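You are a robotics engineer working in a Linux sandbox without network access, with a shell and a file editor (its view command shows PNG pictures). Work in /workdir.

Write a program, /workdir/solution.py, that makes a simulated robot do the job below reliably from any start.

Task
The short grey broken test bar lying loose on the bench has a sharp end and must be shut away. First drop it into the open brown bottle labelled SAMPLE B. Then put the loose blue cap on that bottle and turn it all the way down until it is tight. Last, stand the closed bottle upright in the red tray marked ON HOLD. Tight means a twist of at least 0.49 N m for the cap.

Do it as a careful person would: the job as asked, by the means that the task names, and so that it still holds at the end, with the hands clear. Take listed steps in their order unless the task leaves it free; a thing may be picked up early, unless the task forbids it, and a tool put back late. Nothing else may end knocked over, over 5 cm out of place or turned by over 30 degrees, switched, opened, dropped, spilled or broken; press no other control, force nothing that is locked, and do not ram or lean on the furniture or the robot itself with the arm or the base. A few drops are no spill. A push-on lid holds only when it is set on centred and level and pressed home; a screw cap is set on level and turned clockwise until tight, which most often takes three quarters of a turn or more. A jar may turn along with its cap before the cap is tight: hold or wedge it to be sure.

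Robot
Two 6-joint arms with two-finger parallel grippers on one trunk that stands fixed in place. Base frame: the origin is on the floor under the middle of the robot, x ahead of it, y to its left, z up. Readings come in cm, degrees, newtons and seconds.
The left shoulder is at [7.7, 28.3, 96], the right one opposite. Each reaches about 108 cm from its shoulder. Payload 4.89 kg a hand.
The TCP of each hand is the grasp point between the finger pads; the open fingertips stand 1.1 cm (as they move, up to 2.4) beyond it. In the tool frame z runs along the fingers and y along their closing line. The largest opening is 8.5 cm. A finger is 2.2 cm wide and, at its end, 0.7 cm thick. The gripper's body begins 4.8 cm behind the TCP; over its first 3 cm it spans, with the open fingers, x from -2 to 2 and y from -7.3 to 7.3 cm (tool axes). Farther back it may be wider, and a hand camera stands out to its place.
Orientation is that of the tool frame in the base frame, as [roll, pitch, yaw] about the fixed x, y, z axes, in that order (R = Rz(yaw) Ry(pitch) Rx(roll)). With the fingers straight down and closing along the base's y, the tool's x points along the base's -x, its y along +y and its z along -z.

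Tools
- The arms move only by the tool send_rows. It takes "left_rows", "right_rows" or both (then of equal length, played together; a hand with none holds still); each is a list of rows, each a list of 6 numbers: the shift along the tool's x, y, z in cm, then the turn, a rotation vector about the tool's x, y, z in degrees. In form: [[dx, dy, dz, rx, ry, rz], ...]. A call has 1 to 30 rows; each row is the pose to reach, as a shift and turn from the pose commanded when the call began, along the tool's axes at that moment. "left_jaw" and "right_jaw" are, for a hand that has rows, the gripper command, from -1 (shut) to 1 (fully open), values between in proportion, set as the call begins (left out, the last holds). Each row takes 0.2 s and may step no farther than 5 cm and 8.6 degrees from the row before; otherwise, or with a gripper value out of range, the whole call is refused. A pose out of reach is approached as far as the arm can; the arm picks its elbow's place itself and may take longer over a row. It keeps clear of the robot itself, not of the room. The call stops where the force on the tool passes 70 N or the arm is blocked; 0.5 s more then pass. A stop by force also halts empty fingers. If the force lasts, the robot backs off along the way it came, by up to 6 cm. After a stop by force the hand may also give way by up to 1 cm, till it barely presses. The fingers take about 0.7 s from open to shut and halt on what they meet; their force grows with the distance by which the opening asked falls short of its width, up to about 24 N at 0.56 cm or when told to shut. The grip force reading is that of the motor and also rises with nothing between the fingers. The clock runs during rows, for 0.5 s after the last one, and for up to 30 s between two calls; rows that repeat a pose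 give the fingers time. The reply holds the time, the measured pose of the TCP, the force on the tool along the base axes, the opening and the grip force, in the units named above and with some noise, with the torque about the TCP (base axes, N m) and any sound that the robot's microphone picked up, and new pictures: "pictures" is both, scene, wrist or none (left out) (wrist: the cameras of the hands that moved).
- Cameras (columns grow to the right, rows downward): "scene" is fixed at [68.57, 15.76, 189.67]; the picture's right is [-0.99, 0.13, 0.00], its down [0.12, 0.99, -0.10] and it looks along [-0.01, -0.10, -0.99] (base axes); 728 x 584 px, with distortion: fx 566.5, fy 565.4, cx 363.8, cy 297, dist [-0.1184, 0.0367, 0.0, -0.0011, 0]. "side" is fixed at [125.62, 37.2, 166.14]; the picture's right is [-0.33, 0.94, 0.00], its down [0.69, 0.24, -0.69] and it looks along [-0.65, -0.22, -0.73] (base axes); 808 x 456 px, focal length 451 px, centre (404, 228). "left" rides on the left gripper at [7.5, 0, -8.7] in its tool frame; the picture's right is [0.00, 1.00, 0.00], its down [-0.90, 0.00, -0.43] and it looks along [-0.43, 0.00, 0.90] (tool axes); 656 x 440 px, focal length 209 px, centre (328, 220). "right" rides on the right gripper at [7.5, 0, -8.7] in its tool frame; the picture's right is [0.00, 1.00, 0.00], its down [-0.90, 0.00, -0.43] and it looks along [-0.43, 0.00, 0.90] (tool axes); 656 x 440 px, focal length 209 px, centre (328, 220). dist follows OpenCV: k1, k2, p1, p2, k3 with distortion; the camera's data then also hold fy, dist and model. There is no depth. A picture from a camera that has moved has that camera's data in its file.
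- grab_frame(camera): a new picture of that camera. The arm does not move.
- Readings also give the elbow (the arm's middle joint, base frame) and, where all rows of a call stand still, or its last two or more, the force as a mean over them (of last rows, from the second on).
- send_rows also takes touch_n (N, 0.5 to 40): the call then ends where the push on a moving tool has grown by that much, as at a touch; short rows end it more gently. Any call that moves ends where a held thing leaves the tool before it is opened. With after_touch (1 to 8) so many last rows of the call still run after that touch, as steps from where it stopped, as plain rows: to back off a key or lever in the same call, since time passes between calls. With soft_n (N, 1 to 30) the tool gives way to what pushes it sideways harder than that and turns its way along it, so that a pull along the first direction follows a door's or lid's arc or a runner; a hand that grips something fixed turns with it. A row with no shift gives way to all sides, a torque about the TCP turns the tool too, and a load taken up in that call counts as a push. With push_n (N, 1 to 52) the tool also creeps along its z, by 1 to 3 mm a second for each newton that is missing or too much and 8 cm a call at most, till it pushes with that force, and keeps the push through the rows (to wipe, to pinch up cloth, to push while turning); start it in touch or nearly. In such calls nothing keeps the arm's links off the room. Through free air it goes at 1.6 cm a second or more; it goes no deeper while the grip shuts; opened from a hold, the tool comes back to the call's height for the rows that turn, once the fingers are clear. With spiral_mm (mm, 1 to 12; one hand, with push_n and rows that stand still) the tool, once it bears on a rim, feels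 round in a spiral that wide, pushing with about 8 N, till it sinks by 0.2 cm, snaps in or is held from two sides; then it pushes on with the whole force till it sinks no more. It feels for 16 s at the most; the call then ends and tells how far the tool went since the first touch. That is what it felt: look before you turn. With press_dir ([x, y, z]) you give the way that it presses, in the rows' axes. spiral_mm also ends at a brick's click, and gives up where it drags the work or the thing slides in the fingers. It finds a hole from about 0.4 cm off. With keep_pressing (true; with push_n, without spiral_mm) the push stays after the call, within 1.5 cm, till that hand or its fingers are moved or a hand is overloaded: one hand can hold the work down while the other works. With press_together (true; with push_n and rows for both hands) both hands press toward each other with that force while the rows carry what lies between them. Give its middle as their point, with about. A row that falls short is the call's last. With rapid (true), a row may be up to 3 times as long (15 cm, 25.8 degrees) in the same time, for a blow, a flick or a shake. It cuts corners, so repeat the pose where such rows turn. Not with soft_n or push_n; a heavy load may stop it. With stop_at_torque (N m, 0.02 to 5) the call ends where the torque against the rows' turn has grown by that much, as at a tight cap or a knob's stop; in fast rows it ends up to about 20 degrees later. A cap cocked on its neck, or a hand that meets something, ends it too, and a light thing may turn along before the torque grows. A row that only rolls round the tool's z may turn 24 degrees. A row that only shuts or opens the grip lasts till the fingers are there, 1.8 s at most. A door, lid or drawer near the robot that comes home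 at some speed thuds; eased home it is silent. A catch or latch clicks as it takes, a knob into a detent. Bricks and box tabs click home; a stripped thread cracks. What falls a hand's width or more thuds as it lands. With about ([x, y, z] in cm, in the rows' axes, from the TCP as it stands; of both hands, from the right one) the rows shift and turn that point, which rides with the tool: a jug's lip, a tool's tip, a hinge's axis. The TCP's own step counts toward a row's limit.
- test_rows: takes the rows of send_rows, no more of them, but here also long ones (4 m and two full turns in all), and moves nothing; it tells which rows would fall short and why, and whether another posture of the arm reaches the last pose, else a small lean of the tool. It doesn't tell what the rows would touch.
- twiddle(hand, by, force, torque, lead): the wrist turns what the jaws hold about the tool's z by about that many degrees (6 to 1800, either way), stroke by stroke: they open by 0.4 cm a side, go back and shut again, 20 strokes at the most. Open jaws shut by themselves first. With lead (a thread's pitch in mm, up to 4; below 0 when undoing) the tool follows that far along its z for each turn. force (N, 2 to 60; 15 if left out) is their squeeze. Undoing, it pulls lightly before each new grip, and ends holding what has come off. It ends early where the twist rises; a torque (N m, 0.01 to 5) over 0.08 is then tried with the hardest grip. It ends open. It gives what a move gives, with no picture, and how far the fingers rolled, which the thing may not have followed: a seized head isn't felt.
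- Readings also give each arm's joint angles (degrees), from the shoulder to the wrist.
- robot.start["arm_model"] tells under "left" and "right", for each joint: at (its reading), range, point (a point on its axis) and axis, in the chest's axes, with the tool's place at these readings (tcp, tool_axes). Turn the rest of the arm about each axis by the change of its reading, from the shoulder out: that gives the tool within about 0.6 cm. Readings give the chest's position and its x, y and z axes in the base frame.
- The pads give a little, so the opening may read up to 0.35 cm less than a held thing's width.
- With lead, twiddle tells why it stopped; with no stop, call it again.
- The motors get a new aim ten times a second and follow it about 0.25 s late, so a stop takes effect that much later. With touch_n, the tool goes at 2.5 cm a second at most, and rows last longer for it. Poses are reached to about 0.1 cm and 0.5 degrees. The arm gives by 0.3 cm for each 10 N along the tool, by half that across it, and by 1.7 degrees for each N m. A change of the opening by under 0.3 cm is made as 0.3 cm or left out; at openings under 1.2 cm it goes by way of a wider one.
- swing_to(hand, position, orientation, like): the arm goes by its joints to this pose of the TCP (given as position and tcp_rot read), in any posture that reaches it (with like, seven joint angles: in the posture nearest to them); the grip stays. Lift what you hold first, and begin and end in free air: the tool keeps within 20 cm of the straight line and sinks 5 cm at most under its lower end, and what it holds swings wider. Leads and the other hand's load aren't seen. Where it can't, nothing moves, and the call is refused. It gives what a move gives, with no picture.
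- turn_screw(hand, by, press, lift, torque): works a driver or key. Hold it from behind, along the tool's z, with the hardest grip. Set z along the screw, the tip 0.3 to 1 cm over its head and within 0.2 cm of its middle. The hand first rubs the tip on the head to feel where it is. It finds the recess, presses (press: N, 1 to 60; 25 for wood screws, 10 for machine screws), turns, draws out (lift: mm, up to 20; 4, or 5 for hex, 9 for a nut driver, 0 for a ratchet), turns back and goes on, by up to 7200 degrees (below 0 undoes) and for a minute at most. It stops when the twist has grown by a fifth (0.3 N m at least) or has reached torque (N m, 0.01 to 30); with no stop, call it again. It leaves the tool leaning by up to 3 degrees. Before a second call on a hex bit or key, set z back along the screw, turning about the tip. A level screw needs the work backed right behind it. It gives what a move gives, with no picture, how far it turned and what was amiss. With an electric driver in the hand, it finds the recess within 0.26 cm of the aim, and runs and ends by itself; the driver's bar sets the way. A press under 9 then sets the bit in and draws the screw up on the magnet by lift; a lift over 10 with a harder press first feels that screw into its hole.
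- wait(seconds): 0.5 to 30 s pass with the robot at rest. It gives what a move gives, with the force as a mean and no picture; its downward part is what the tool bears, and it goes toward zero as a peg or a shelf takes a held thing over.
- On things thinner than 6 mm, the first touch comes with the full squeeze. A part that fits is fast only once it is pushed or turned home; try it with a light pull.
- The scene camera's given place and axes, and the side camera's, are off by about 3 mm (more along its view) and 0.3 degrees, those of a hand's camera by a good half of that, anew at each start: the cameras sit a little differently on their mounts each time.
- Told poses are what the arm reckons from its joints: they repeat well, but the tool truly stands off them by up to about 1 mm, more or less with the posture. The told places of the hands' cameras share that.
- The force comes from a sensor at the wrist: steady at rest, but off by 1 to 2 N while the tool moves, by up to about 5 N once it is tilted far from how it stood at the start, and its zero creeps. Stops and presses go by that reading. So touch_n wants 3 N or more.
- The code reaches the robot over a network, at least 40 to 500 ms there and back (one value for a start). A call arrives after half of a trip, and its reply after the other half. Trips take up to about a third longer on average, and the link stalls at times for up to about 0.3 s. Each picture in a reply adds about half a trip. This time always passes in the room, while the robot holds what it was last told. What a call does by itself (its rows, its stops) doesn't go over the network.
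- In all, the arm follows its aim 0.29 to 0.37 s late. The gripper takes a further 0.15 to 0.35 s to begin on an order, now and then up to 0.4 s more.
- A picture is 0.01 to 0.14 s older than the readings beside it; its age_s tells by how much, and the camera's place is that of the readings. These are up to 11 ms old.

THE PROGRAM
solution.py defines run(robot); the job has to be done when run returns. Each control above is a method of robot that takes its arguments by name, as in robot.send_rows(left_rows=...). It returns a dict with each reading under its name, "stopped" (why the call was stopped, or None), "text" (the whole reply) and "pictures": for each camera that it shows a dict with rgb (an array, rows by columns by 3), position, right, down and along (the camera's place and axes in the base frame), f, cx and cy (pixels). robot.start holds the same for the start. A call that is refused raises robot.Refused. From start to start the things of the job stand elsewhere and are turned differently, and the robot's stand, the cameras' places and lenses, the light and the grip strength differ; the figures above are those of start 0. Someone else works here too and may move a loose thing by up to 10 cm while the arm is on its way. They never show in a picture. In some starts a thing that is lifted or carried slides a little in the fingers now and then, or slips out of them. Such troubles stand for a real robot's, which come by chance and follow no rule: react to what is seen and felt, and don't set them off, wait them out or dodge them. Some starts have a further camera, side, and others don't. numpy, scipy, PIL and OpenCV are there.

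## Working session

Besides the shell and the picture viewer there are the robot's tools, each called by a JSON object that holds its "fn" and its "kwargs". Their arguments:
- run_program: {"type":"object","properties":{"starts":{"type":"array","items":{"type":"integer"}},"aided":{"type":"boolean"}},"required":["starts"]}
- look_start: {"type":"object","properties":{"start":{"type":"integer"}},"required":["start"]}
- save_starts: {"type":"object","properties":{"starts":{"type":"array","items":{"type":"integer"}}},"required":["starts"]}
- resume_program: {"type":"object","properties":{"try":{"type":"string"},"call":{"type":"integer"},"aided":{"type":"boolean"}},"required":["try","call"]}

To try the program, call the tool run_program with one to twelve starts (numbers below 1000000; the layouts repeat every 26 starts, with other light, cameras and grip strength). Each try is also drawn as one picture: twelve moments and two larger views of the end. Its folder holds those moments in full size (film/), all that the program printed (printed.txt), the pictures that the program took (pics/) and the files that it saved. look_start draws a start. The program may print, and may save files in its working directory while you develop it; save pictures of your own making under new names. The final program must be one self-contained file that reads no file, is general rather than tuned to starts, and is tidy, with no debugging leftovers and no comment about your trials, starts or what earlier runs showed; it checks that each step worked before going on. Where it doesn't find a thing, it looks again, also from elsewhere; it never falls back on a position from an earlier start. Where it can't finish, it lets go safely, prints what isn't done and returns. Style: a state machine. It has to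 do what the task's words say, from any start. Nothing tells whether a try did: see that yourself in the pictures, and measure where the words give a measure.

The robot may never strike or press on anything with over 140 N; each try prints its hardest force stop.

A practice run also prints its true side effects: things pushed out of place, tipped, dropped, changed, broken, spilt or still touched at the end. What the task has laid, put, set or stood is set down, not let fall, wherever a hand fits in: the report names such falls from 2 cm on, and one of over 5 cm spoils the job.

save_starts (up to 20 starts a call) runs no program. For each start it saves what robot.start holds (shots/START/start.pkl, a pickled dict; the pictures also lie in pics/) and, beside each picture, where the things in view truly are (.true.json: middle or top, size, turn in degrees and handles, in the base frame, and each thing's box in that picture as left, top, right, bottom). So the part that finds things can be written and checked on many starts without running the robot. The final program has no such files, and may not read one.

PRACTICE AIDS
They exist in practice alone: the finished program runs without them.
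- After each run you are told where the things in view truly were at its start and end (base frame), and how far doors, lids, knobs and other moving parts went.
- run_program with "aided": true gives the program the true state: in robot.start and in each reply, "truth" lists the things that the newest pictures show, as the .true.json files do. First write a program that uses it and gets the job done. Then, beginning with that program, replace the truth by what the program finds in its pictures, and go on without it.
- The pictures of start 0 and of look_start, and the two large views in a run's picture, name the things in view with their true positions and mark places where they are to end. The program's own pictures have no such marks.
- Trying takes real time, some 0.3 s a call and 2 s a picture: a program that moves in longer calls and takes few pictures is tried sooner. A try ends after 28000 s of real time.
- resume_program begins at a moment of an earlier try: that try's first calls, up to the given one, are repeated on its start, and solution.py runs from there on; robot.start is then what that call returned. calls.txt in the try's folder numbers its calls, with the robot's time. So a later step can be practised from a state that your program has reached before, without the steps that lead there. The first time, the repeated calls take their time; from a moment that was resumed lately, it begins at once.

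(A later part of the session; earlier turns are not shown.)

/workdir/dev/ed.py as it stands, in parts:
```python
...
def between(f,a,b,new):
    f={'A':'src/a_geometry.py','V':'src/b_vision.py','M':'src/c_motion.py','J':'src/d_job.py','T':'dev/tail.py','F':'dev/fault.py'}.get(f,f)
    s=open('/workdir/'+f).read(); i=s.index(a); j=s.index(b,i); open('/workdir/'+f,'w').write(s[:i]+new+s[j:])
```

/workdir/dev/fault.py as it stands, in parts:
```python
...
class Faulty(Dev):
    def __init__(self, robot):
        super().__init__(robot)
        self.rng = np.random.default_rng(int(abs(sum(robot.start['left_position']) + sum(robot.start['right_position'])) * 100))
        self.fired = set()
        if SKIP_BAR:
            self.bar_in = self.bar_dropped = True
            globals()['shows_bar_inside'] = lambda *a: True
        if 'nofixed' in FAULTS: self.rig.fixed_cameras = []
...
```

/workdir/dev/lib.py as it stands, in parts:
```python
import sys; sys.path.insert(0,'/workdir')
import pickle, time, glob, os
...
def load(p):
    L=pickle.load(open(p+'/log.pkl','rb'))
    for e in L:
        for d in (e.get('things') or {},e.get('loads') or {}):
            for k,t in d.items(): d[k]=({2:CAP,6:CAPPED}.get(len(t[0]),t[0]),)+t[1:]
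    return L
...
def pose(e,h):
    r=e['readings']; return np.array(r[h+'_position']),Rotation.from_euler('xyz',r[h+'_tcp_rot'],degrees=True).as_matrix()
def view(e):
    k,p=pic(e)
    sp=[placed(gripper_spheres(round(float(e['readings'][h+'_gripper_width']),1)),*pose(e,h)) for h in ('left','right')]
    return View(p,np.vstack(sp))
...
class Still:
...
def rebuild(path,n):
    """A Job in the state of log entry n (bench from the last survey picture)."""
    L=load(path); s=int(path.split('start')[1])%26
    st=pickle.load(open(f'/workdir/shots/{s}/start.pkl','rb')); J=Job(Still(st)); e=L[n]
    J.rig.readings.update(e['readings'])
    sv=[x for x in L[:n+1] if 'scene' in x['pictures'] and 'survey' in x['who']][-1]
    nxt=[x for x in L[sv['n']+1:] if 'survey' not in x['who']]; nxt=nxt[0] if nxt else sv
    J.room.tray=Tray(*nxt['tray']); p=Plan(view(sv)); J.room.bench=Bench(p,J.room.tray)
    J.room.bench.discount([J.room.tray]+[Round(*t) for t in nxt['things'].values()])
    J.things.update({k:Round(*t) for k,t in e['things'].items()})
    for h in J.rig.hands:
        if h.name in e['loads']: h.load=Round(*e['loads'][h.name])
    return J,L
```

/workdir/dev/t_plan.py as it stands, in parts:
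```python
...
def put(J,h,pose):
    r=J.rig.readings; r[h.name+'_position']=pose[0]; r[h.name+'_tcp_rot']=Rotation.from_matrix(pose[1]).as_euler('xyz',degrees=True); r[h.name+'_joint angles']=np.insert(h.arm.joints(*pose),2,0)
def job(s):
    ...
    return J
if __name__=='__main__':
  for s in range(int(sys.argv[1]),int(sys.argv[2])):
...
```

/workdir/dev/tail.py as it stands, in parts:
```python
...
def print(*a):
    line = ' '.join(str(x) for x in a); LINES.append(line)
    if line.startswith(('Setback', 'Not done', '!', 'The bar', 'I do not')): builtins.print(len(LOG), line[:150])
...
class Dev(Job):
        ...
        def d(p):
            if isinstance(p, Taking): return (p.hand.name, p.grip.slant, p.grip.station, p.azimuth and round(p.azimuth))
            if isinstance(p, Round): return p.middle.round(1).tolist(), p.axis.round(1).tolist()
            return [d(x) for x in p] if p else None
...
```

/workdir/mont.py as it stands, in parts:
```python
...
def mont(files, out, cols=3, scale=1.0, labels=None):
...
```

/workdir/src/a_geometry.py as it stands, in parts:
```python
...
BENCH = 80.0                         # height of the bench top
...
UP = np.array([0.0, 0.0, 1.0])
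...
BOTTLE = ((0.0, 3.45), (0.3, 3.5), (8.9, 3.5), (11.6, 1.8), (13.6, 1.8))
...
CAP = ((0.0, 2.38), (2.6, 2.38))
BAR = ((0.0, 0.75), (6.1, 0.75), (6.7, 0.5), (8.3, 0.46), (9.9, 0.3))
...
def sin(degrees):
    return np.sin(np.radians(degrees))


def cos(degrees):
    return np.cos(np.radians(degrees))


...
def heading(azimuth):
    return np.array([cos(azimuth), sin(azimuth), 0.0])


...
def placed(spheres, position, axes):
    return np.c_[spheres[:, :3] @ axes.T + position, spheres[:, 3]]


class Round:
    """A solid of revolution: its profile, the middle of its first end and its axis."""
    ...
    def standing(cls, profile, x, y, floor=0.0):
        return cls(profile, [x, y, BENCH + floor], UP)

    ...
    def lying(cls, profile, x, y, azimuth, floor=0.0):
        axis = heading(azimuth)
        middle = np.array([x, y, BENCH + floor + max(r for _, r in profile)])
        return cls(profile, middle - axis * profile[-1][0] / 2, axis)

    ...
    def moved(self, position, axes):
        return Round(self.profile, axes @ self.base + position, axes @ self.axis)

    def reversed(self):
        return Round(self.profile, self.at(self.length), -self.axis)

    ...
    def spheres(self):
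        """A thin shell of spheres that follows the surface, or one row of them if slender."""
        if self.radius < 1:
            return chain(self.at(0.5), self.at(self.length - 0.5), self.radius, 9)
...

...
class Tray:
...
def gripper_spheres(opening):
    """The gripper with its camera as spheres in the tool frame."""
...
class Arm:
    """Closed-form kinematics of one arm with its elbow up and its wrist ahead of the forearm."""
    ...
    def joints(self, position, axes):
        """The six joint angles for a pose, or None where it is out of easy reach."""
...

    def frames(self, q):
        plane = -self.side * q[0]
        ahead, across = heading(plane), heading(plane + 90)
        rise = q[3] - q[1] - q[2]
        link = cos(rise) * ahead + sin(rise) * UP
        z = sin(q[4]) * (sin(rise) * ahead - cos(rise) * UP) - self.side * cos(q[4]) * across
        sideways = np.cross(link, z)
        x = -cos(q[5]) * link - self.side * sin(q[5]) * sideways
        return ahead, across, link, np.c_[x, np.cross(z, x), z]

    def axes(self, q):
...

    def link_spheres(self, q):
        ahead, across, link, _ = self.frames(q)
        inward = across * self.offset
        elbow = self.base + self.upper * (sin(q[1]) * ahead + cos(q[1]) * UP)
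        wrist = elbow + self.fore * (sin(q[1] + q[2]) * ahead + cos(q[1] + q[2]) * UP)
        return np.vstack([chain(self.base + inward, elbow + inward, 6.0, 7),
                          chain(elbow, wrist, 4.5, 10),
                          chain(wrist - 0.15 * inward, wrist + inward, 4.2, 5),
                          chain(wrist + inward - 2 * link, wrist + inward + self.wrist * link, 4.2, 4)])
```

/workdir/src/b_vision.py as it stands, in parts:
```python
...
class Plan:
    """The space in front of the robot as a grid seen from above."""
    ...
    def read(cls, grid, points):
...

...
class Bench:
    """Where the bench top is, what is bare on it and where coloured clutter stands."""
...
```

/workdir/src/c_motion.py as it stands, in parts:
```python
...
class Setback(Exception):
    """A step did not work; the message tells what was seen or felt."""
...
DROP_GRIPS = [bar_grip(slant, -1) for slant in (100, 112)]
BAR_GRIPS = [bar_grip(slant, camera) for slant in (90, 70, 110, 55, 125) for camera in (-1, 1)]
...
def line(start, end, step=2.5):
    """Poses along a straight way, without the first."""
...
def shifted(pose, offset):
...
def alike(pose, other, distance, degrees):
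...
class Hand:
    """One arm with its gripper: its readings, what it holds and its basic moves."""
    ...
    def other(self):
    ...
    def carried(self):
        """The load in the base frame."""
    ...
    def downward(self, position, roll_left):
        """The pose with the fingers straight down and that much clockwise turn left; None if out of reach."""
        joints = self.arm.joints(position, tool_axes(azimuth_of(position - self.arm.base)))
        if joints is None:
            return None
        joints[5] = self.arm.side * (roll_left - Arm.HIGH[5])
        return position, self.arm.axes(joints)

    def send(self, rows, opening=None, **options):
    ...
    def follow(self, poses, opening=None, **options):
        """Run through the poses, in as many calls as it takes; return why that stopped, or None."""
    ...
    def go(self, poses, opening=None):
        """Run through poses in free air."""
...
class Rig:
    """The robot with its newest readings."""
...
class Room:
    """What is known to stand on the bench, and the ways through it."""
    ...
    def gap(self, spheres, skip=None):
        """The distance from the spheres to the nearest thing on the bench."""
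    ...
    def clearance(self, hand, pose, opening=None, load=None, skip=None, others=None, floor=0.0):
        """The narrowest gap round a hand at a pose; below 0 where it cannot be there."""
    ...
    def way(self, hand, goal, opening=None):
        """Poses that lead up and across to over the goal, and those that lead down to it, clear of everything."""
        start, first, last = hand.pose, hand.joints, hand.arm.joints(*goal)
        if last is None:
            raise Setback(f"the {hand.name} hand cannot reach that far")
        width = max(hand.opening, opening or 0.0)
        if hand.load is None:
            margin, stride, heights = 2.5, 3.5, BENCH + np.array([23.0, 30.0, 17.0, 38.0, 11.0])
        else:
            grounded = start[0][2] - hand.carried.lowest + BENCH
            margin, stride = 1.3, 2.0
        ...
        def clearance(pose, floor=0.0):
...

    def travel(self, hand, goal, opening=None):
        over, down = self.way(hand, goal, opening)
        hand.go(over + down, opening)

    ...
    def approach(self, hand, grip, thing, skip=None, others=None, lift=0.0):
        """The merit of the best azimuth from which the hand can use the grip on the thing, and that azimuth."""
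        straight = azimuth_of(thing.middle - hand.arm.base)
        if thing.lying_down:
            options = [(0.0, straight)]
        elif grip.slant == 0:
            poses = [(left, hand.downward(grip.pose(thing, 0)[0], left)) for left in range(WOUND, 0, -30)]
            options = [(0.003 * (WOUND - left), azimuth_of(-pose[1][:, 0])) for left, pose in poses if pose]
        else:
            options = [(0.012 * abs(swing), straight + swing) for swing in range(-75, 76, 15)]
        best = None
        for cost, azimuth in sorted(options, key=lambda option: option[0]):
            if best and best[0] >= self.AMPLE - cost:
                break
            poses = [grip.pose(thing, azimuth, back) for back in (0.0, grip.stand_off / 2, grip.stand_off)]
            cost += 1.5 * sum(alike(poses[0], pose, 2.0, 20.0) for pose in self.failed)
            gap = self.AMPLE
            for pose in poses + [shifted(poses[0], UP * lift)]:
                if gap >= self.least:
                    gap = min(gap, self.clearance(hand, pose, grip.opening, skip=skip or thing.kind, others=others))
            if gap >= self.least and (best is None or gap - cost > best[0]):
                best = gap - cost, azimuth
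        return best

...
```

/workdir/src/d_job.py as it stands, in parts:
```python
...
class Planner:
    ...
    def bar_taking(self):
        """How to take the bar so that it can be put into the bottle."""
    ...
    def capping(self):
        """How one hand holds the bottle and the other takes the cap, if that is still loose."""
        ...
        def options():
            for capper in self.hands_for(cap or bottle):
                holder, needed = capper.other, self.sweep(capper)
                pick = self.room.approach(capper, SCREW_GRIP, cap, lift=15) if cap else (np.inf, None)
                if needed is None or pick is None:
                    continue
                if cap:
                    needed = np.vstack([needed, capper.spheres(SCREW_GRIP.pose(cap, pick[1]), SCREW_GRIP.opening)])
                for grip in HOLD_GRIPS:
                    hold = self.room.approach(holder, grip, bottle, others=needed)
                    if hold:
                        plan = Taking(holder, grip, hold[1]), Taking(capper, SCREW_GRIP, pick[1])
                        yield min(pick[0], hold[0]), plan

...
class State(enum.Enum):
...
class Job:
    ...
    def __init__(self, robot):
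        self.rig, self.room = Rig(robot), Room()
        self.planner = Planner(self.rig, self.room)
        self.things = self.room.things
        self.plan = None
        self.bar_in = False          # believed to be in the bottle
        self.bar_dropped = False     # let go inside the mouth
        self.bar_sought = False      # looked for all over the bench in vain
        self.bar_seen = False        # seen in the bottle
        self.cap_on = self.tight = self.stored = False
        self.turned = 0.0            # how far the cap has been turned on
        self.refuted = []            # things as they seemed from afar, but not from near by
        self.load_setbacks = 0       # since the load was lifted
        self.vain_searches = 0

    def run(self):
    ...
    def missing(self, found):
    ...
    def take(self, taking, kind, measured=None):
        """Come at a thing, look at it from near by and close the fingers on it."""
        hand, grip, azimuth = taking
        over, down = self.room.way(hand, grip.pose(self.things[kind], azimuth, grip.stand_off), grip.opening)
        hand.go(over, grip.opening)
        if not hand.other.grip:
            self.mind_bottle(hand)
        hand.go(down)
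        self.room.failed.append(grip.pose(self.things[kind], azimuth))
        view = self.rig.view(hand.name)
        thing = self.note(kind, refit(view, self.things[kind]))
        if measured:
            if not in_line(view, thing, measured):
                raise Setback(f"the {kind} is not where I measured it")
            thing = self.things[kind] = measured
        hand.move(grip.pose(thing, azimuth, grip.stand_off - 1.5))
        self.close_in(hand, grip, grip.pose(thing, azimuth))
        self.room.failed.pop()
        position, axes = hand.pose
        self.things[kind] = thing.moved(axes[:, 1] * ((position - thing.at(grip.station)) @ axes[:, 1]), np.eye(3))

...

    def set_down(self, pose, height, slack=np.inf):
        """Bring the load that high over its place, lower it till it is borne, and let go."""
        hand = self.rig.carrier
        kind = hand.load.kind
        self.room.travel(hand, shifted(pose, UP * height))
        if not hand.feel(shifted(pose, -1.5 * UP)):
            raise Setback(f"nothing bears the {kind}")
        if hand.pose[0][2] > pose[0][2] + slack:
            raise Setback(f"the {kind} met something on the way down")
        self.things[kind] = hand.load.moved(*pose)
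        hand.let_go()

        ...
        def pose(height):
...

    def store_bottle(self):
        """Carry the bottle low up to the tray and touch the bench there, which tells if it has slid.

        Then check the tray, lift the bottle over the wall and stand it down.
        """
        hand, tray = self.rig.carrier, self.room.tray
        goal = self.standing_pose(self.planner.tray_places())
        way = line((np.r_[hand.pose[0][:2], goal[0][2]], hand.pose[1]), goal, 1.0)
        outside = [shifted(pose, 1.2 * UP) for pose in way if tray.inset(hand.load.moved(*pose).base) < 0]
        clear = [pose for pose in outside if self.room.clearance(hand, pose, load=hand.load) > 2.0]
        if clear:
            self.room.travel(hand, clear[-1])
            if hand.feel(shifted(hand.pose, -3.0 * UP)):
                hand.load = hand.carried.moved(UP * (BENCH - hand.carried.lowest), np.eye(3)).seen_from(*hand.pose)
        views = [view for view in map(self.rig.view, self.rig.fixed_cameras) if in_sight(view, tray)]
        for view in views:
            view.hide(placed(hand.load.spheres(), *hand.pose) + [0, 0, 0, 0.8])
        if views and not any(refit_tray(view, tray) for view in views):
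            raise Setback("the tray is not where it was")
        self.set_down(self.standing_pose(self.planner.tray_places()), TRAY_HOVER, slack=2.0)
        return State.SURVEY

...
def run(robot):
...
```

```bash
cd /workdir && cat > dev/t_sim.py <<'E'
# offline: the whole state machine on a kinematic robot with perfect sight, on shifted layouts
import os; os.environ['OMP_NUM_THREADS']=os.environ['OPENBLAS_NUM_THREADS']='1'
import sys; sys.path.insert(0,'/workdir')
import dev.lib as lib
from dev.lib import *
from dev.t_plan import job, put, d
import copy, traceback
cv2.setNumThreads(1)
CACHE={}
def base(s):
    f=f'/tmp/sim_base_{s}.pkl'
    if not os.path.exists(f):
        J=job(s); b=J.room.bench; b.plan=None
        pickle.dump((b.__dict__,J.room.tray.middle,J.room.tray.azimuth,{k:(t.base,t.axis) for k,t in J.things.items()}),open(f,'wb'))
    return pickle.load(open(f,'rb'))
for s in range(26): CACHE[s]=base(s)
class V:
    position=np.array([0,0,200.])
    def hide(s,*a): pass
def send(self,rows,opening=None,**o):
    p,R=self.pose; q=self.joints; J=self.rig.job; J.calls+=1
    for r in rows:
        r=np.asarray(r,float); pose=(p+R@r[:3],R@Rotation.from_rotvec(r[3:],degrees=True).as_matrix())
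        j=wide(self.arm,pose)
        if j is None: J.notes.append('unreachable row '+sys._getframe(3).f_code.co_name); return 'short'
        sp=np.vstack([placed(gripper_spheres(round(self.opening,1)),*pose),self.arm.link_spheres(j)])
    rd=self.rig.readings; rd[self.name+'_position']=pose[0]; rd[self.name+'_tcp_rot']=Rotation.from_matrix(pose[1]).as_euler('xyz',degrees=True); rd[self.name+'_joint angles']=np.insert(j,2,0)
    if opening is not None: rd[self.name+'_gripper_width']=opening
    rd[self.name+'_moment']=[0,0,0.8*(J.turned>400)]
def wide(arm,pose):
    lo,hi=Arm.LOW,Arm.HIGH; Arm.LOW,Arm.HIGH=lo-[10,10,9,10,15,8],hi+[10,10,5,10,15,8]
    j=arm.joints(*pose); Arm.LOW,Arm.HIGH=lo,hi; return j
def close_on(self,grip): self.grip=grip; self.rig.readings[self.name+'_gripper_width']=grip.width
def feel(self,pose,force=4.0):
    who=sys._getframe(1).f_code.co_name
    back={'set_down':1.5,'set_cap':0.8,'store_bottle':1.4}.get(who)
    self.follow(line(self.pose,shifted(pose,UP*(back or 0)),2.0)); return back is not None
Hand.send,Hand.close_on,Hand.feel=send,close_on,feel
Rig.view=lambda s,c:V(); Rig.call=lambda s,*a,**k:{}
RNG=np.random.default_rng(0)
def jig(t,s): return t.moved(np.r_[RNG.normal(0,s,2),0],np.eye(3))
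lib.refit=lambda v,t,reach=0:jig(t,0.25); lib.triangulate=lambda v,b:jig(b,0.25); lib.find_held_bar=lambda a,b,s,bar,*r:bar
lib.shows_bar_inside=lib.in_line=lambda *a:True; lib.in_sight=lambda *a:False; lib.Plan.__init__=lambda s,v:None
lib.Bench.discount=lambda s,t:None
class Sim(Job):
    def __init__(s,st):
        super().__init__(Still(st)); s.rig.job=s; s.calls=0; s.notes=[]; s.trace=[]
    def search(s,plan,found):
        found['tray']=s.room.tray
        for k in s.missing(found):
            if k in s.things: found[k]=jig(s.things[k],0.03)
    def attempt(s,step):
        try: st=step()
        except Setback as e: s.notes.append(f'{step.__name__}: {e}'); return State.RECOVER
        except Exception: s.notes.append('! '+traceback.format_exc()); return State.RECOVER
        if st is State.REARRANGE: s.trace.append(f'{s.plan[1].kind} {s.things[s.plan[1].kind].middle[:2].round()}>{s.plan[1].middle[:2].round()} {d(s.plan[0])} {s.room.least}'.replace("'",''))
        return st
    def report(s): pass
def make(seed,mode):
    global RNG
    rng=RNG=np.random.default_rng(seed); s=seed%26
    J=Sim(pickle.load(open(f'shots/{s}/start.pkl','rb'))); bd,tm,ta,th=CACHE[s]
    b=J.room.bench=Bench.__new__(Bench); b.__dict__.update(bd); J.room.tray=Tray(*(tm[:2]+rng.normal(0,.4,2)),ta)
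    for k,(p,a) in th.items(): J.things[k]=jig(Round({'bottle':BOTTLE,'cap':CAP,'bar':BAR}[k],p,a),0.5)
    T=J.things
    for k in {'plain':[],'moved':[rng.choice(['bottle','bottle','cap','bar'])],'all':['bottle','cap','bar']}.get(mode,[mode]):
        for _ in range(99):
            o=heading(rng.uniform(0,360))*rng.uniform(3,10); t=T[k if k in T else k[:-1]]
            if k=='capx': t=(Round.lying(CAP,*(t.middle+o)[:2],rng.uniform(0,360)) if rng.random()<.5 else Round.standing(CAP,*(t.middle+o)[:2]).reversed())
            elif k=='barx': t=Round.lying(BAR,*(t.middle+o)[:2],rng.uniform(0,360))
            elif k=='bottlex': t=Round.lying(BOTTLE,*(t.middle+o)[:2],rng.uniform(0,360))
            else: t=t.moved(o,np.eye(3))
            if J.room.gap(t.spheres(),t.kind)>1.0 and Plan.read(b.to_edge,t.middle)>3.5: T[t.kind]=t; break
    return J
if __name__=='__main__':
    mode,a,n=sys.argv[1],int(sys.argv[2]),int(sys.argv[3]); tot=collections.Counter(); t0=time.time()
    for seed in range(a,a+n):
        J=make(seed,mode); desc=' '.join(f'{k} {t.middle[:2].round()}' for k,t in J.things.items()); J.run()
        tot['ok' if J.stored else 'BAD']+=1; tot[f'moves{len(J.trace)}']+=1; tot['setbacks']+=bool(J.notes)
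        if J.notes or not J.stored or len(J.trace)>3: print(seed,'ok ' if J.stored else 'BAD',desc,J.trace[:3],dict(collections.Counter(J.notes)),flush=True)
    print(mode,dict(sorted(tot.items())),f'{(time.time()-t0)/n:.1f} s each')
E
rm -f /tmp/sim_base_*; timeout 560 python3 -m dev.t_sim plain 0 26 2>&1 | cut -c1-400
```

```text
plain {'moves0': 15, 'moves1': 10, 'moves2': 1, 'ok': 26, 'setbacks': 0} 1.1 s each
```

```bash
cd /workdir && (timeout 560 python3 -m dev.t_sim plain 100 390 > /tmp/s1.txt 2>&1 &  timeout 560 python3 -m dev.t_sim moved 1000 300 > /tmp/s2.txt 2>&1; wait); cut -c1-330 /tmp/s1.txt | tail -30; echo; cut -c1-330 /tmp/s2.txt | tail -40
```

```text
379 ok  bottle [ 69. -17.] cap [ 77. -10.] bar [76. 18.] [] {'set_cap: there is no clear way for the left hand': 1}
417 ok  bottle [68. 26.] cap [77. -5.] bar [74. 22.] ['bottle [68. 26.]>[85. 12.] (l, 55, -15) 1.2'] {'hold_bottle: the right hand cannot reach that far': 4}
483 ok  bottle [ 68. -18.] cap [ 77. -10.] bar [75. 17.] [] {'set_cap: there is no clear way for the left hand': 1}
plain {'moves0': 222, 'moves1': 155, 'moves2': 13, 'ok': 390, 'setbacks': 3} 1.1 s each

1145 BAD bottle [66. 30.] cap [78. -4.] bar [75. 22.] [] {'survey: there is no clear way for the left hand': 17, 'park: there is no clear way for the left hand': 1}
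1274 ok  bottle [69. 13.] cap [86. -5.] bar [75. 22.] [] {'set_cap: there is no clear way for the right hand': 1}
moved {'BAD': 1, 'moves0': 168, 'moves1': 127, 'moves2': 5, 'ok': 299, 'setbacks': 2} 1.1 s each
```

```bash
cd /workdir && cat > dev/t_why.py <<'E'
from dev.t_sim import *
seed,mode=int(sys.argv[1]),sys.argv[2]
J=make(seed,mode); way=Room.way; n=[0]
def traced(self,hand,goal,opening=None):
    try: return way(self,hand,goal,opening)
    except Setback as e:
        n[0]+=1
        if n[0]>1: raise
        print(seed,e,[sys._getframe(k).f_code.co_name for k in (1,2,3)],{k:t.middle for k,t in self.things.items()})
        w=max(hand.opening,opening or 0); cl=lambda p,floor=0: self.clearance(hand,p,w,hand.load,floor=floor)
        first,last=hand.joints,hand.arm.joints(*goal)
        print(' start',hand.pose[0],first,cl(hand.pose),'\n goal',goal[0],last,cl(goal),'wide',wide(hand.arm,goal),'other',hand.other.pose[0])
        if last is None: raise
        hs=BENCH+np.array([23.,30,17,11]) if hand.load is None else np.maximum(hand.pose[0][2]-hand.carried.lowest+BENCH+np.array([1.5,17,22]),goal[0][2])
        for h in hs:
            a,b=(np.r_[e[0][:2],max(e[0][2],h)] for e in (hand.pose,goal))
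            ac=[(a+(b-a)*t,hand.arm.axes(first+(last-first)*t)) for t in np.arange(1,13)/12]
            print('  ',round(h,1),np.round([cl(p,-1) for p in line(hand.pose,(a,hand.pose[1]),3.5)],1),np.round([cl(p,.7) for p in ac],1),np.round([cl(p) for p in line((b,goal[1]),goal)],1))
        raise
Room.way=traced; J.run()
E
for a in "379 plain" "483 plain" "417 plain" "1145 moved" "1274 moved"; do python3 -m dev.t_why $a | cut -c1-260; done
```

```text
379 there is no clear way for the left hand ['travel', 'set_cap', 'attempt'] {'bottle': array([ 68.5, -16.9,  86.8])}
 start [ 77.  -10.3  83.5] [ 27.6  64.8  34.5  99.3  90.  -84.1] 3.488454555071262 
 goal [ 68.5 -16.9  98.1] [ 34.3  57.3  27.8  85.1  90.  156. ] 2.0824024587000407 wide [ 34.3  57.3  27.8  85.1  90.  156. ] other [ 68.1 -17.1  85.8]
   98.1 [ 4.   4.9  5.   6.1 -inf] [5.8 4.6 3.9 3.2 2.9 2.3 2.  2.  2.  2.  2.  2.1] [2.1]
   99.5 [ 4.1  4.9  5.2  6.6 -inf] [-inf -inf  4.9  4.4  4.   3.6  3.4  3.4  3.4  3.4  3.4  3.4] [2.1]
   104.5 [ 4.1  4.9  5.5  6.7 -inf -inf] [-inf -inf -inf -inf -inf -inf -inf -inf -inf -inf -inf -inf] [6.3 4.2 2.1]
483 there is no clear way for the left hand ['travel', 'set_cap', 'attempt'] {'bottle': array([ 69. , -18.5,  86.8])}
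 start [ 76.7 -10.6  83.5] [27.9 64.7 34.8 99.4 90.  36.1] 3.018509512043108 
 goal [ 69.  -18.5  98.1] [ 35.   62.5  17.7  80.2  90.  156. ] 2.0824024587000407 wide [ 35.   62.5  17.7  80.2  90.  156. ] other [ 68.6 -18.6  85.8]
   98.1 [ 3.8  4.8  5.2  6.3 -inf] [6.2 5.4 4.6 3.7 3.  2.4 2.  2.  2.  2.  2.  2.1] [2.1]
   99.5 [ 3.9  4.9  5.4  6.7 -inf] [-inf -inf -inf -inf -inf -inf  3.4  3.4  3.4  3.4  3.4  3.4] [2.1]
   104.5 [ 4.   4.9  5.7  7.  -inf -inf] [-inf -inf -inf -inf -inf -inf -inf -inf -inf -inf -inf -inf] [-inf -inf  2.1]
417 the right hand cannot reach that far ['take', 'hold_bottle', 'attempt'] {'bottle': array([85.1, 12.3, 86.8]), 'cap': array([76.8, -4.7, 81.3])}
 start [ 40. -42. 115.] [-23.2 -24.6 107.9  83.3  90.  -23.2] 33.927821792991644 
 goal [76.6 14.  89.6] None -inf wide [ 40.8  64.4  60.7 178.2 135.2  28. ] other [ 40.  42. 115.]
1145 there is no clear way for the left hand ['travel', 'park', 'survey'] {'bottle': array([65.6, 30. , 86.8]), 'cap': array([77.7, -4. , 81.3])}
 start [58.5 33.5 96.9] [-29.2  35.2 143.7 251.6  35.8 -14.2] 6.940129807474858 
 goal [ 40.  42. 115.] [-23.2 -24.6 107.9  83.3  90.  -23.2] 31.430020505293918 wide [-23.2 -24.6 107.9  83.3  90.  -23.2] other [ 40. -42. 115.]
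   103.0 [ 8.5 10.7] [12.3 14.2 15.9 17.6 -inf 21.1 22.7 24.3 26.  27.8 29.6 31.4] [31.4]
   110.0 [ 8.6 11.  13.8 16.7] [17.6 18.7 20.  21.3 -inf 23.7 24.9 26.  27.3 28.6 29.9 31.4] [31.4]
   97.0 [7.] [ 8.9 10.8 12.9 14.9 -inf 19.  20.9 22.9 25.  27.1 29.2 31.4] [31.4]
   91.0 [6.9] [ 8.8 10.8 12.8 14.9 -inf 18.9 20.9 22.9 25.  27.1 29.2 31.4] [31.4]
1274 there is no clear way for the right hand ['travel', 'set_cap', 'attempt'] {'bottle': array([68.4, 13.3, 86.8])}
 start [86.3 -5.4 83.5] [  15.8   65.    34.1   99.2   90.  -156.1] 7.947801890959827 
 goal [68.4 13.3 98.1] [  32.3   51.2   39.3   90.5   90.  -156. ] 2.08240245870004 wide [  32.3   51.2   39.3   90.5   90.  -156. ] other [68.  13.5 85.8]
   98.1 [ 9.4 10.4 11.9 13.9 -inf] [15.4 14.7 14.2 12.9 10.8  8.7  6.7  4.7  3.1  2.   2.   2.1] [2.1]
   99.5 [ 9.6 10.7 12.5 14.7 -inf] [-inf 15.9 15.4 13.3 11.2  9.2  7.3  5.6  4.1  3.4  3.4  3.4] [2.1]
   104.5 [ 9.6 11.  13.1 -inf -inf -inf] [-inf -inf -inf -inf 13.8 12.2 10.7  9.5  8.7  8.4  8.4  8.4] [6.3 4.2 2.1]
```

```bash
cd /workdir && python3 - <<'E'
from dev.ed import *
between('A','    def frames(self, q):','    def link_spheres','''    def skeleton(self, q):
        """The elbow, the wrist, the offset from the arm's plane to the hand's, the last link and the tool's axes."""
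        plane = -self.side * q[0]
        ahead, across = heading(plane), heading(plane + 90)
        elbow = self.base + self.upper * (sin(q[1]) * ahead + cos(q[1]) * UP)
        wrist = elbow + self.fore * (sin(q[1] + q[2]) * ahead + cos(q[1] + q[2]) * UP)
        rise = q[3] - q[1] - q[2]
        link = cos(rise) * ahead + sin(rise) * UP
        z = sin(q[4]) * (sin(rise) * ahead - cos(rise) * UP) - self.side * cos(q[4]) * across
        x = -cos(q[5]) * link - self.side * sin(q[5]) * np.cross(link, z)
        return elbow, wrist, across * self.offset, link, np.c_[x, np.cross(z, x), z]

    def pose(self, q):
        _, wrist, inward, link, axes = self.skeleton(q)
        return wrist + inward + self.wrist * link + self.hand * axes[:, 2], axes

''')
sub('A','''        ahead, across, link, _ = self.frames(q)
        inward = across * self.offset
        elbow = self.base + self.upper * (sin(q[1]) * ahead + cos(q[1]) * UP)
        wrist = elbow + self.fore * (sin(q[1] + q[2]) * ahead + cos(q[1] + q[2]) * UP)
''','''        elbow, wrist, inward, link, _ = self.skeleton(q)
''')
sub('M','''        return position, self.arm.axes(joints)
''','''        return position, self.arm.pose(joints)[1]

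    def raised(self, pose, height):
        """The pose lifted to that height, or as near to it as the arm reaches."""
        higher = (shifted(pose, UP * rise) for rise in np.arange(height - pose[0][2], 0, -1.0))
        return next((one for one in higher if self.arm.joints(*one) is not None), pose)

    def crossing(self, start, end, stride, straight):
        """Poses from start to end, turned as the joints would turn them, on a straight line or on the joints' arc."""
        first, last = (self.arm.joints(*pose) for pose in (start, end))
        first = self.joints if first is None else first
        places, axes = map(np.array, zip(*map(self.arm.pose, np.linspace(first, last, 25))))
        turns = Rotation.from_matrix(axes)
        swing = 24 * np.degrees((turns[:-1].inv() * turns[1:]).magnitude().max())
        length = np.linalg.norm(end[0] - start[0] if straight else 24 * np.diff(places, axis=0), axis=-1).max()
        shares = np.linspace(0, 1, int(np.ceil(max(swing / 6.0, length / stride, 1))) + 1)[1:]
        arc = [self.arm.pose(first + (last - first) * t) for t in shares]
        return [(start[0] + (end[0] - start[0]) * t, pose[1]) for t, pose in zip(shares, arc)] if straight else arc
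''')
between('M','        start, first, last = hand.pose, hand.joints','    def travel(','''        if hand.arm.joints(*goal) is None:
            raise Setback(f"the {hand.name} hand cannot reach that far")
        start, width = hand.pose, max(hand.opening, opening or 0.0)
        if hand.load is None:
            margins, stride, heights = (2.5, 1.0), 3.5, BENCH + np.array([23.0, 30.0, 17.0, 38.0, 11.0])
        else:
            grounded = start[0][2] - hand.carried.lowest + BENCH
            margins, stride = (1.3, 0.7), 2.0
            heights = np.maximum(grounded + np.array([1.5, 3, 5, 8, 12, 17, 22, 28]), goal[0][2])

        def clearance(pose, floor=0.0):
            return self.clearance(hand, pose, width, hand.load, floor=floor)

        at_ends = np.array([max(clearance(end), -1.0) - 0.2 for end in (start, goal)])
        for margin, straight, height in itertools.product(margins, (True, False), heights):
            leave, arrive = np.minimum(at_ends, margin)
            a, b = hand.raised(start, height), hand.raised(goal, height)
            up, across, down = line(start, a, stride), hand.crossing(a, b, stride, straight), line(b, goal)
            if (all(clearance(pose, 0.7) >= min(margin, max(leave, arrive) + 0.2) for pose in across)
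                    and all(clearance(pose, -1.0) >= leave for pose in up)
                    and all(clearance(pose) >= arrive for pose in down)):
                return up + across, down
        raise Setback(f"there is no clear way for the {hand.name} hand")

''')
sub('M','''            cost += 1.5 * sum(alike(poses[0], pose, 2.0, 20.0) for pose in self.failed)
            gap = self.AMPLE
''','''            failures = sum(alike(poses[0], pose, 2.0, 20.0) for pose in self.failed)
            cost, gap = cost + 1.5 * failures, self.AMPLE if failures < 3 else -np.inf
''')
sub('J','''        over, down = self.room.way(hand, grip.pose(self.things[kind], azimuth, grip.stand_off), grip.opening)
''','''        self.room.failed.append(grip.pose(self.things[kind], azimuth))           # till it has worked
        over, down = self.room.way(hand, grip.pose(self.things[kind], azimuth, grip.stand_off), grip.opening)
''')
sub('J','''        hand.go(down)
        self.room.failed.append(grip.pose(self.things[kind], azimuth))
''','''        hand.go(down)
''')
sub('J','SCREW_GRIP, cap, lift=15)','SCREW_GRIP, cap, lift=16)')
E
sed -i 's/hand.arm.axes(\(first+(last-first)\*t\))/hand.arm.pose(\1)[1]/' dev/t_why.py; grep -n "arm.axes\|\.frames" src/* dev/*.py; python3 - <<'E'
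from dev.t_sim import *
J=make(0,'plain'); rng=np.random.default_rng(1); e=0
for h in J.rig.hands:
    for _ in range(200):
        q=rng.uniform([-40,0,20,40,40,-160],[40,70,120,200,130,160]); p=h.arm.pose(q); j=h.arm.joints(*p)
        if j is not None: e=max(e,np.abs(j-q).max())
    print(e, h.arm.pose(h.joints)[0]-h.pose[0])
E
for a in "plain 379" "plain 483" "plain 417" "moved 1145" "moved 1274"; do python3 -m dev.t_sim $a 1 | cut -c1-260; done
```

```text
8.968318354618532e-08 [ 0. -0. -0.]
9.176525850307371e-08 [ 0.  -0.1  0. ]
plain {'moves0': 1, 'ok': 1, 'setbacks': 0} 1.0 s each
plain {'moves0': 1, 'ok': 1, 'setbacks': 0} 1.0 s each
417 ok  bottle [68. 26.] cap [77. -5.] bar [74. 22.] ['bottle [68. 26.]>[85. 12.] (l, 55, -15) 1.2', 'bottle [85. 12.]>[73.  9.] (l, 55, -36) 1.2'] {'hold_bottle: the right hand cannot reach that far': 3}
plain {'moves2': 1, 'ok': 1, 'setbacks': 1} 2.2 s each
moved {'moves0': 1, 'ok': 1, 'setbacks': 0} 1.0 s each
moved {'moves1': 1, 'ok': 1, 'setbacks': 0} 2.3 s each
```

```bash
cd /workdir && (timeout 570 python3 -m dev.t_sim all 2000 250 > /tmp/s1.txt 2>&1 &  timeout 570 python3 -m dev.t_sim moved 3000 300 > /tmp/s2.txt 2>&1; wait); cut -c1-330 /tmp/s1.txt | tail -30; echo; cut -c1-330 /tmp/s2.txt | tail -30
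```

```text
2020 BAD bottle [73. -3.] cap [ 73. -12.] bar [82. 16.] ['bottle [73. -3.]>[73.  3.] (r, 55, 30) 0.1', 'bottle [73.  3.]>[73.  3.] (l, 55, -30) 0.1', 'bottle [73.  3.]>[73.  3.] (l, 55, -30) 0.1'] {}
2119 BAD bottle [ 69. -13.] cap [76. -6.] bar [79.  8.] ['bottle [ 69. -13.]>[ 82. -18.] (r, 55, 25) 0.1', 'bottle [ 82. -18.]>[ 82. -18.] (r, 55, 18) 0.1', 'bottle [ 82. -18.]>[ 82. -18.] (r, 55, 17) 0.1'] {}
all {'BAD': 2, 'moves0': 150, 'moves1': 96, 'moves18': 2, 'moves2': 2, 'ok': 248, 'setbacks': 0} 1.3 s each

moved {'moves0': 166, 'moves1': 129, 'moves2': 5, 'ok': 300, 'setbacks': 0} 1.1 s each
```

```bash
cd /workdir && (timeout 500 python3 -m dev.t_sim barx 4000 150 > /tmp/s1.txt 2>&1 &) ; python3 - <<'E'
from dev.t_sim import *
for seed in (2020,2119):
    J=make(seed,'all'); P=J.planner; T=J.things; room=J.room
    print(seed,{k:(t.middle,t.axis) for k,t in T.items()},room.tray.middle)
    for least in (1.2,0.1):
        room.least=least
        print(' bar_taking',P.bar_taking(),'capping',bool(P.capping()))
        for g in DROP_GRIPS+BAR_GRIPS:
            print('  ',g.slant,g.camera,[(h.name,room.approach(h,g,T['bar'],lift=10), [round(room.clearance(h,g.pose(T['bar'],0,b),g.opening,skip='bar'),1) for b in (0,6)]) for h in J.rig.hands]) if least<1 else None
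    im=np.zeros(Plan.XY.shape[:2]+(3,),np.uint8); im[room.bench.to_edge>0]=90; im[room.bench.to_clutter==0]=255
    for t in T.values():
        for q in t.spheres(): cv2.circle(im,tuple(int(v) for v in (q[:2]-Plan.ORIGIN)/Plan.CELL),1,(0,0,255),-1)
    cv2.imwrite(f'/tmp/m{seed}.png',im)
mont(['/tmp/m2020.png','/tmp/m2119.png'],'v/a.png',2)
E
```

```text
2020 {'bottle': (array([72.7, -3.2, 86.8]), array([0., 0., 1.])), 'cap': (array([ 72.8, -12.2,  81.3]), array([0., 0., 1.])), 'bar': (array([82.5, 15.8, 80.8]), array([ 0., -1.,  0.]))} [92.8 12.  80. ]
 bar_taking None capping True
 bar_taking None capping True
   100 -1 [('left', None, [np.float64(-0.6), np.float64(3.2)]), ('right', None, [-inf, -inf])]
   112 -1 [('left', None, [np.float64(-0.6), np.float64(3.3)]), ('right', None, [-inf, -inf])]
   90 -1 [('left', None, [np.float64(-0.6), np.float64(3.2)]), ('right', None, [-inf, -inf])]
   90 1 [('left', None, [np.float64(-0.6), np.float64(3.2)]), ('right', None, [-inf, -inf])]
   70 -1 [('left', None, [np.float64(-0.6), np.float64(3.0)]), ('right', None, [np.float64(-0.6), np.float64(3.0)])]
   70 1 [('left', None, [np.float64(-0.6), np.float64(3.0)]), ('right', None, [np.float64(-0.6), np.float64(3.0)])]
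   110 -1 [('left', None, [np.float64(-0.6), np.float64(3.3)]), ('right', None, [-inf, -inf])]
   110 1 [('left', None, [np.float64(-0.6), np.float64(3.3)]), ('right', None, [-inf, -inf])]
   55 -1 [('left', None, [np.float64(-0.6), np.float64(2.4)]), ('right', None, [np.float64(-0.6), np.float64(2.4)])]
   55 1 [('left', None, [np.float64(-0.6), np.float64(2.4)]), ('right', None, [np.float64(-0.6), np.float64(2.4)])]
   125 -1 [('left', None, [np.float64(-0.6), np.float64(3.5)]), ('right', None, [-inf, -inf])]
   125 1 [('left', None, [np.float64(-0.6), np.float64(3.5)]), ('right', None, [-inf, -inf])]
2119 {'bottle': (array([ 68.9, -13.1,  86.8]), array([0., 0., 1.])), 'cap': (array([75.7, -5.6, 81.3]), array([0., 0., 1.])), 'bar': (array([79.5,  8. , 80.8]), array([-0., -1.,  0.]))} [90.  10.1 80. ]
 bar_taking None capping True
 bar_taking None capping True
   100 -1 [('left', None, [np.float64(-0.5), np.float64(3.2)]), ('right', None, [-inf, -inf])]
   112 -1 [('left', None, [np.float64(-0.5), np.float64(2.9)]), ('right', None, [-inf, -inf])]
   90 -1 [('left', None, [np.float64(-0.6), np.float64(3.2)]), ('right', None, [np.float64(-0.6), np.float64(3.2)])]
   90 1 [('left', None, [np.float64(-0.6), np.float64(3.2)]), ('right', None, [np.float64(-0.6), np.float64(3.2)])]
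   70 -1 [('left', None, [np.float64(-0.6), np.float64(3.0)]), ('right', None, [np.float64(-0.6), np.float64(3.0)])]
   70 1 [('left', None, [np.float64(-0.6), np.float64(3.0)]), ('right', None, [np.float64(-0.6), np.float64(3.0)])]
   110 -1 [('left', None, [np.float64(-0.5), np.float64(3.0)]), ('right', None, [-inf, -inf])]
   110 1 [('left', None, [np.float64(-0.5), np.float64(3.0)]), ('right', None, [-inf, -inf])]
   55 -1 [('left', None, [np.float64(-0.6), np.float64(2.3)]), ('right', None, [np.float64(-0.6), np.float64(2.3)])]
   55 1 [('left', None, [np.float64(-0.6), np.float64(2.3)]), ('right', None, [np.float64(-0.6), np.float64(2.3)])]
   125 -1 [('left', None, [np.float64(-0.5), np.float64(2.4)]), ('right', None, [-inf, -inf])]
   125 1 [('left', None, [np.float64(-0.5), np.float64(2.4)]), ('right', None, [-inf, -inf])]
```

View /workdir/v/a.png

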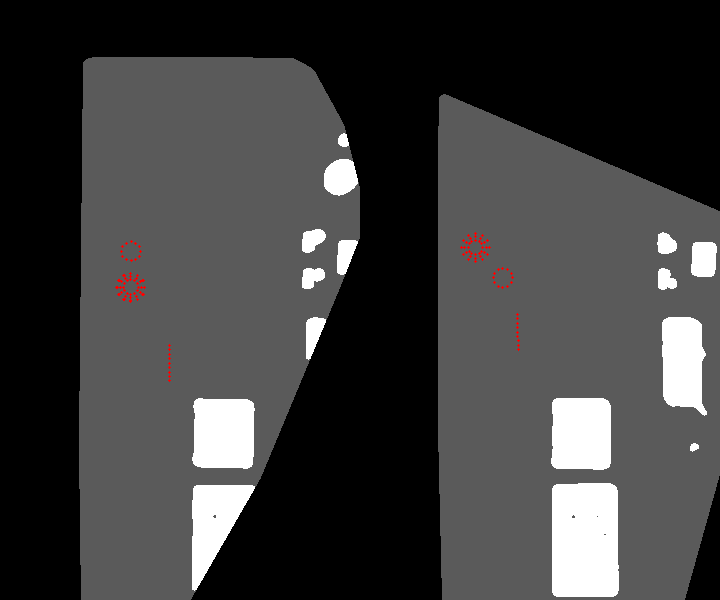

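```bash
cd /workdir && ls && cat build.sh && cat /tmp/s1.txt | tail -20; wc -l src/*.py; awk 'length>118 {print FILENAME": "FNR}' src/*.py
```

```text
ana.py
build.sh
dev
fb.sh
mont.py
pics
runs
shots
show.sh
solution.py
src
src_v1
src_v2
start0
v
#!/bin/bash
cd /workdir
cat src/a_geometry.py src/b_vision.py src/c_motion.py src/d_job.py > solution.py
for f in "$@"; do cat dev/$f.py >> solution.py; done
python3 -m pyflakes solution.py 2>/dev/null; python3 -c "import ast;ast.parse(open('solution.py').read())"
barx {'moves0': 82, 'moves1': 67, 'moves2': 1, 'ok': 150, 'setbacks': 0} 1.1 s each
  275 src/a_geometry.py
  477 src/b_vision.py
  365 src/c_motion.py
  633 src/d_job.py
 1750 total
```

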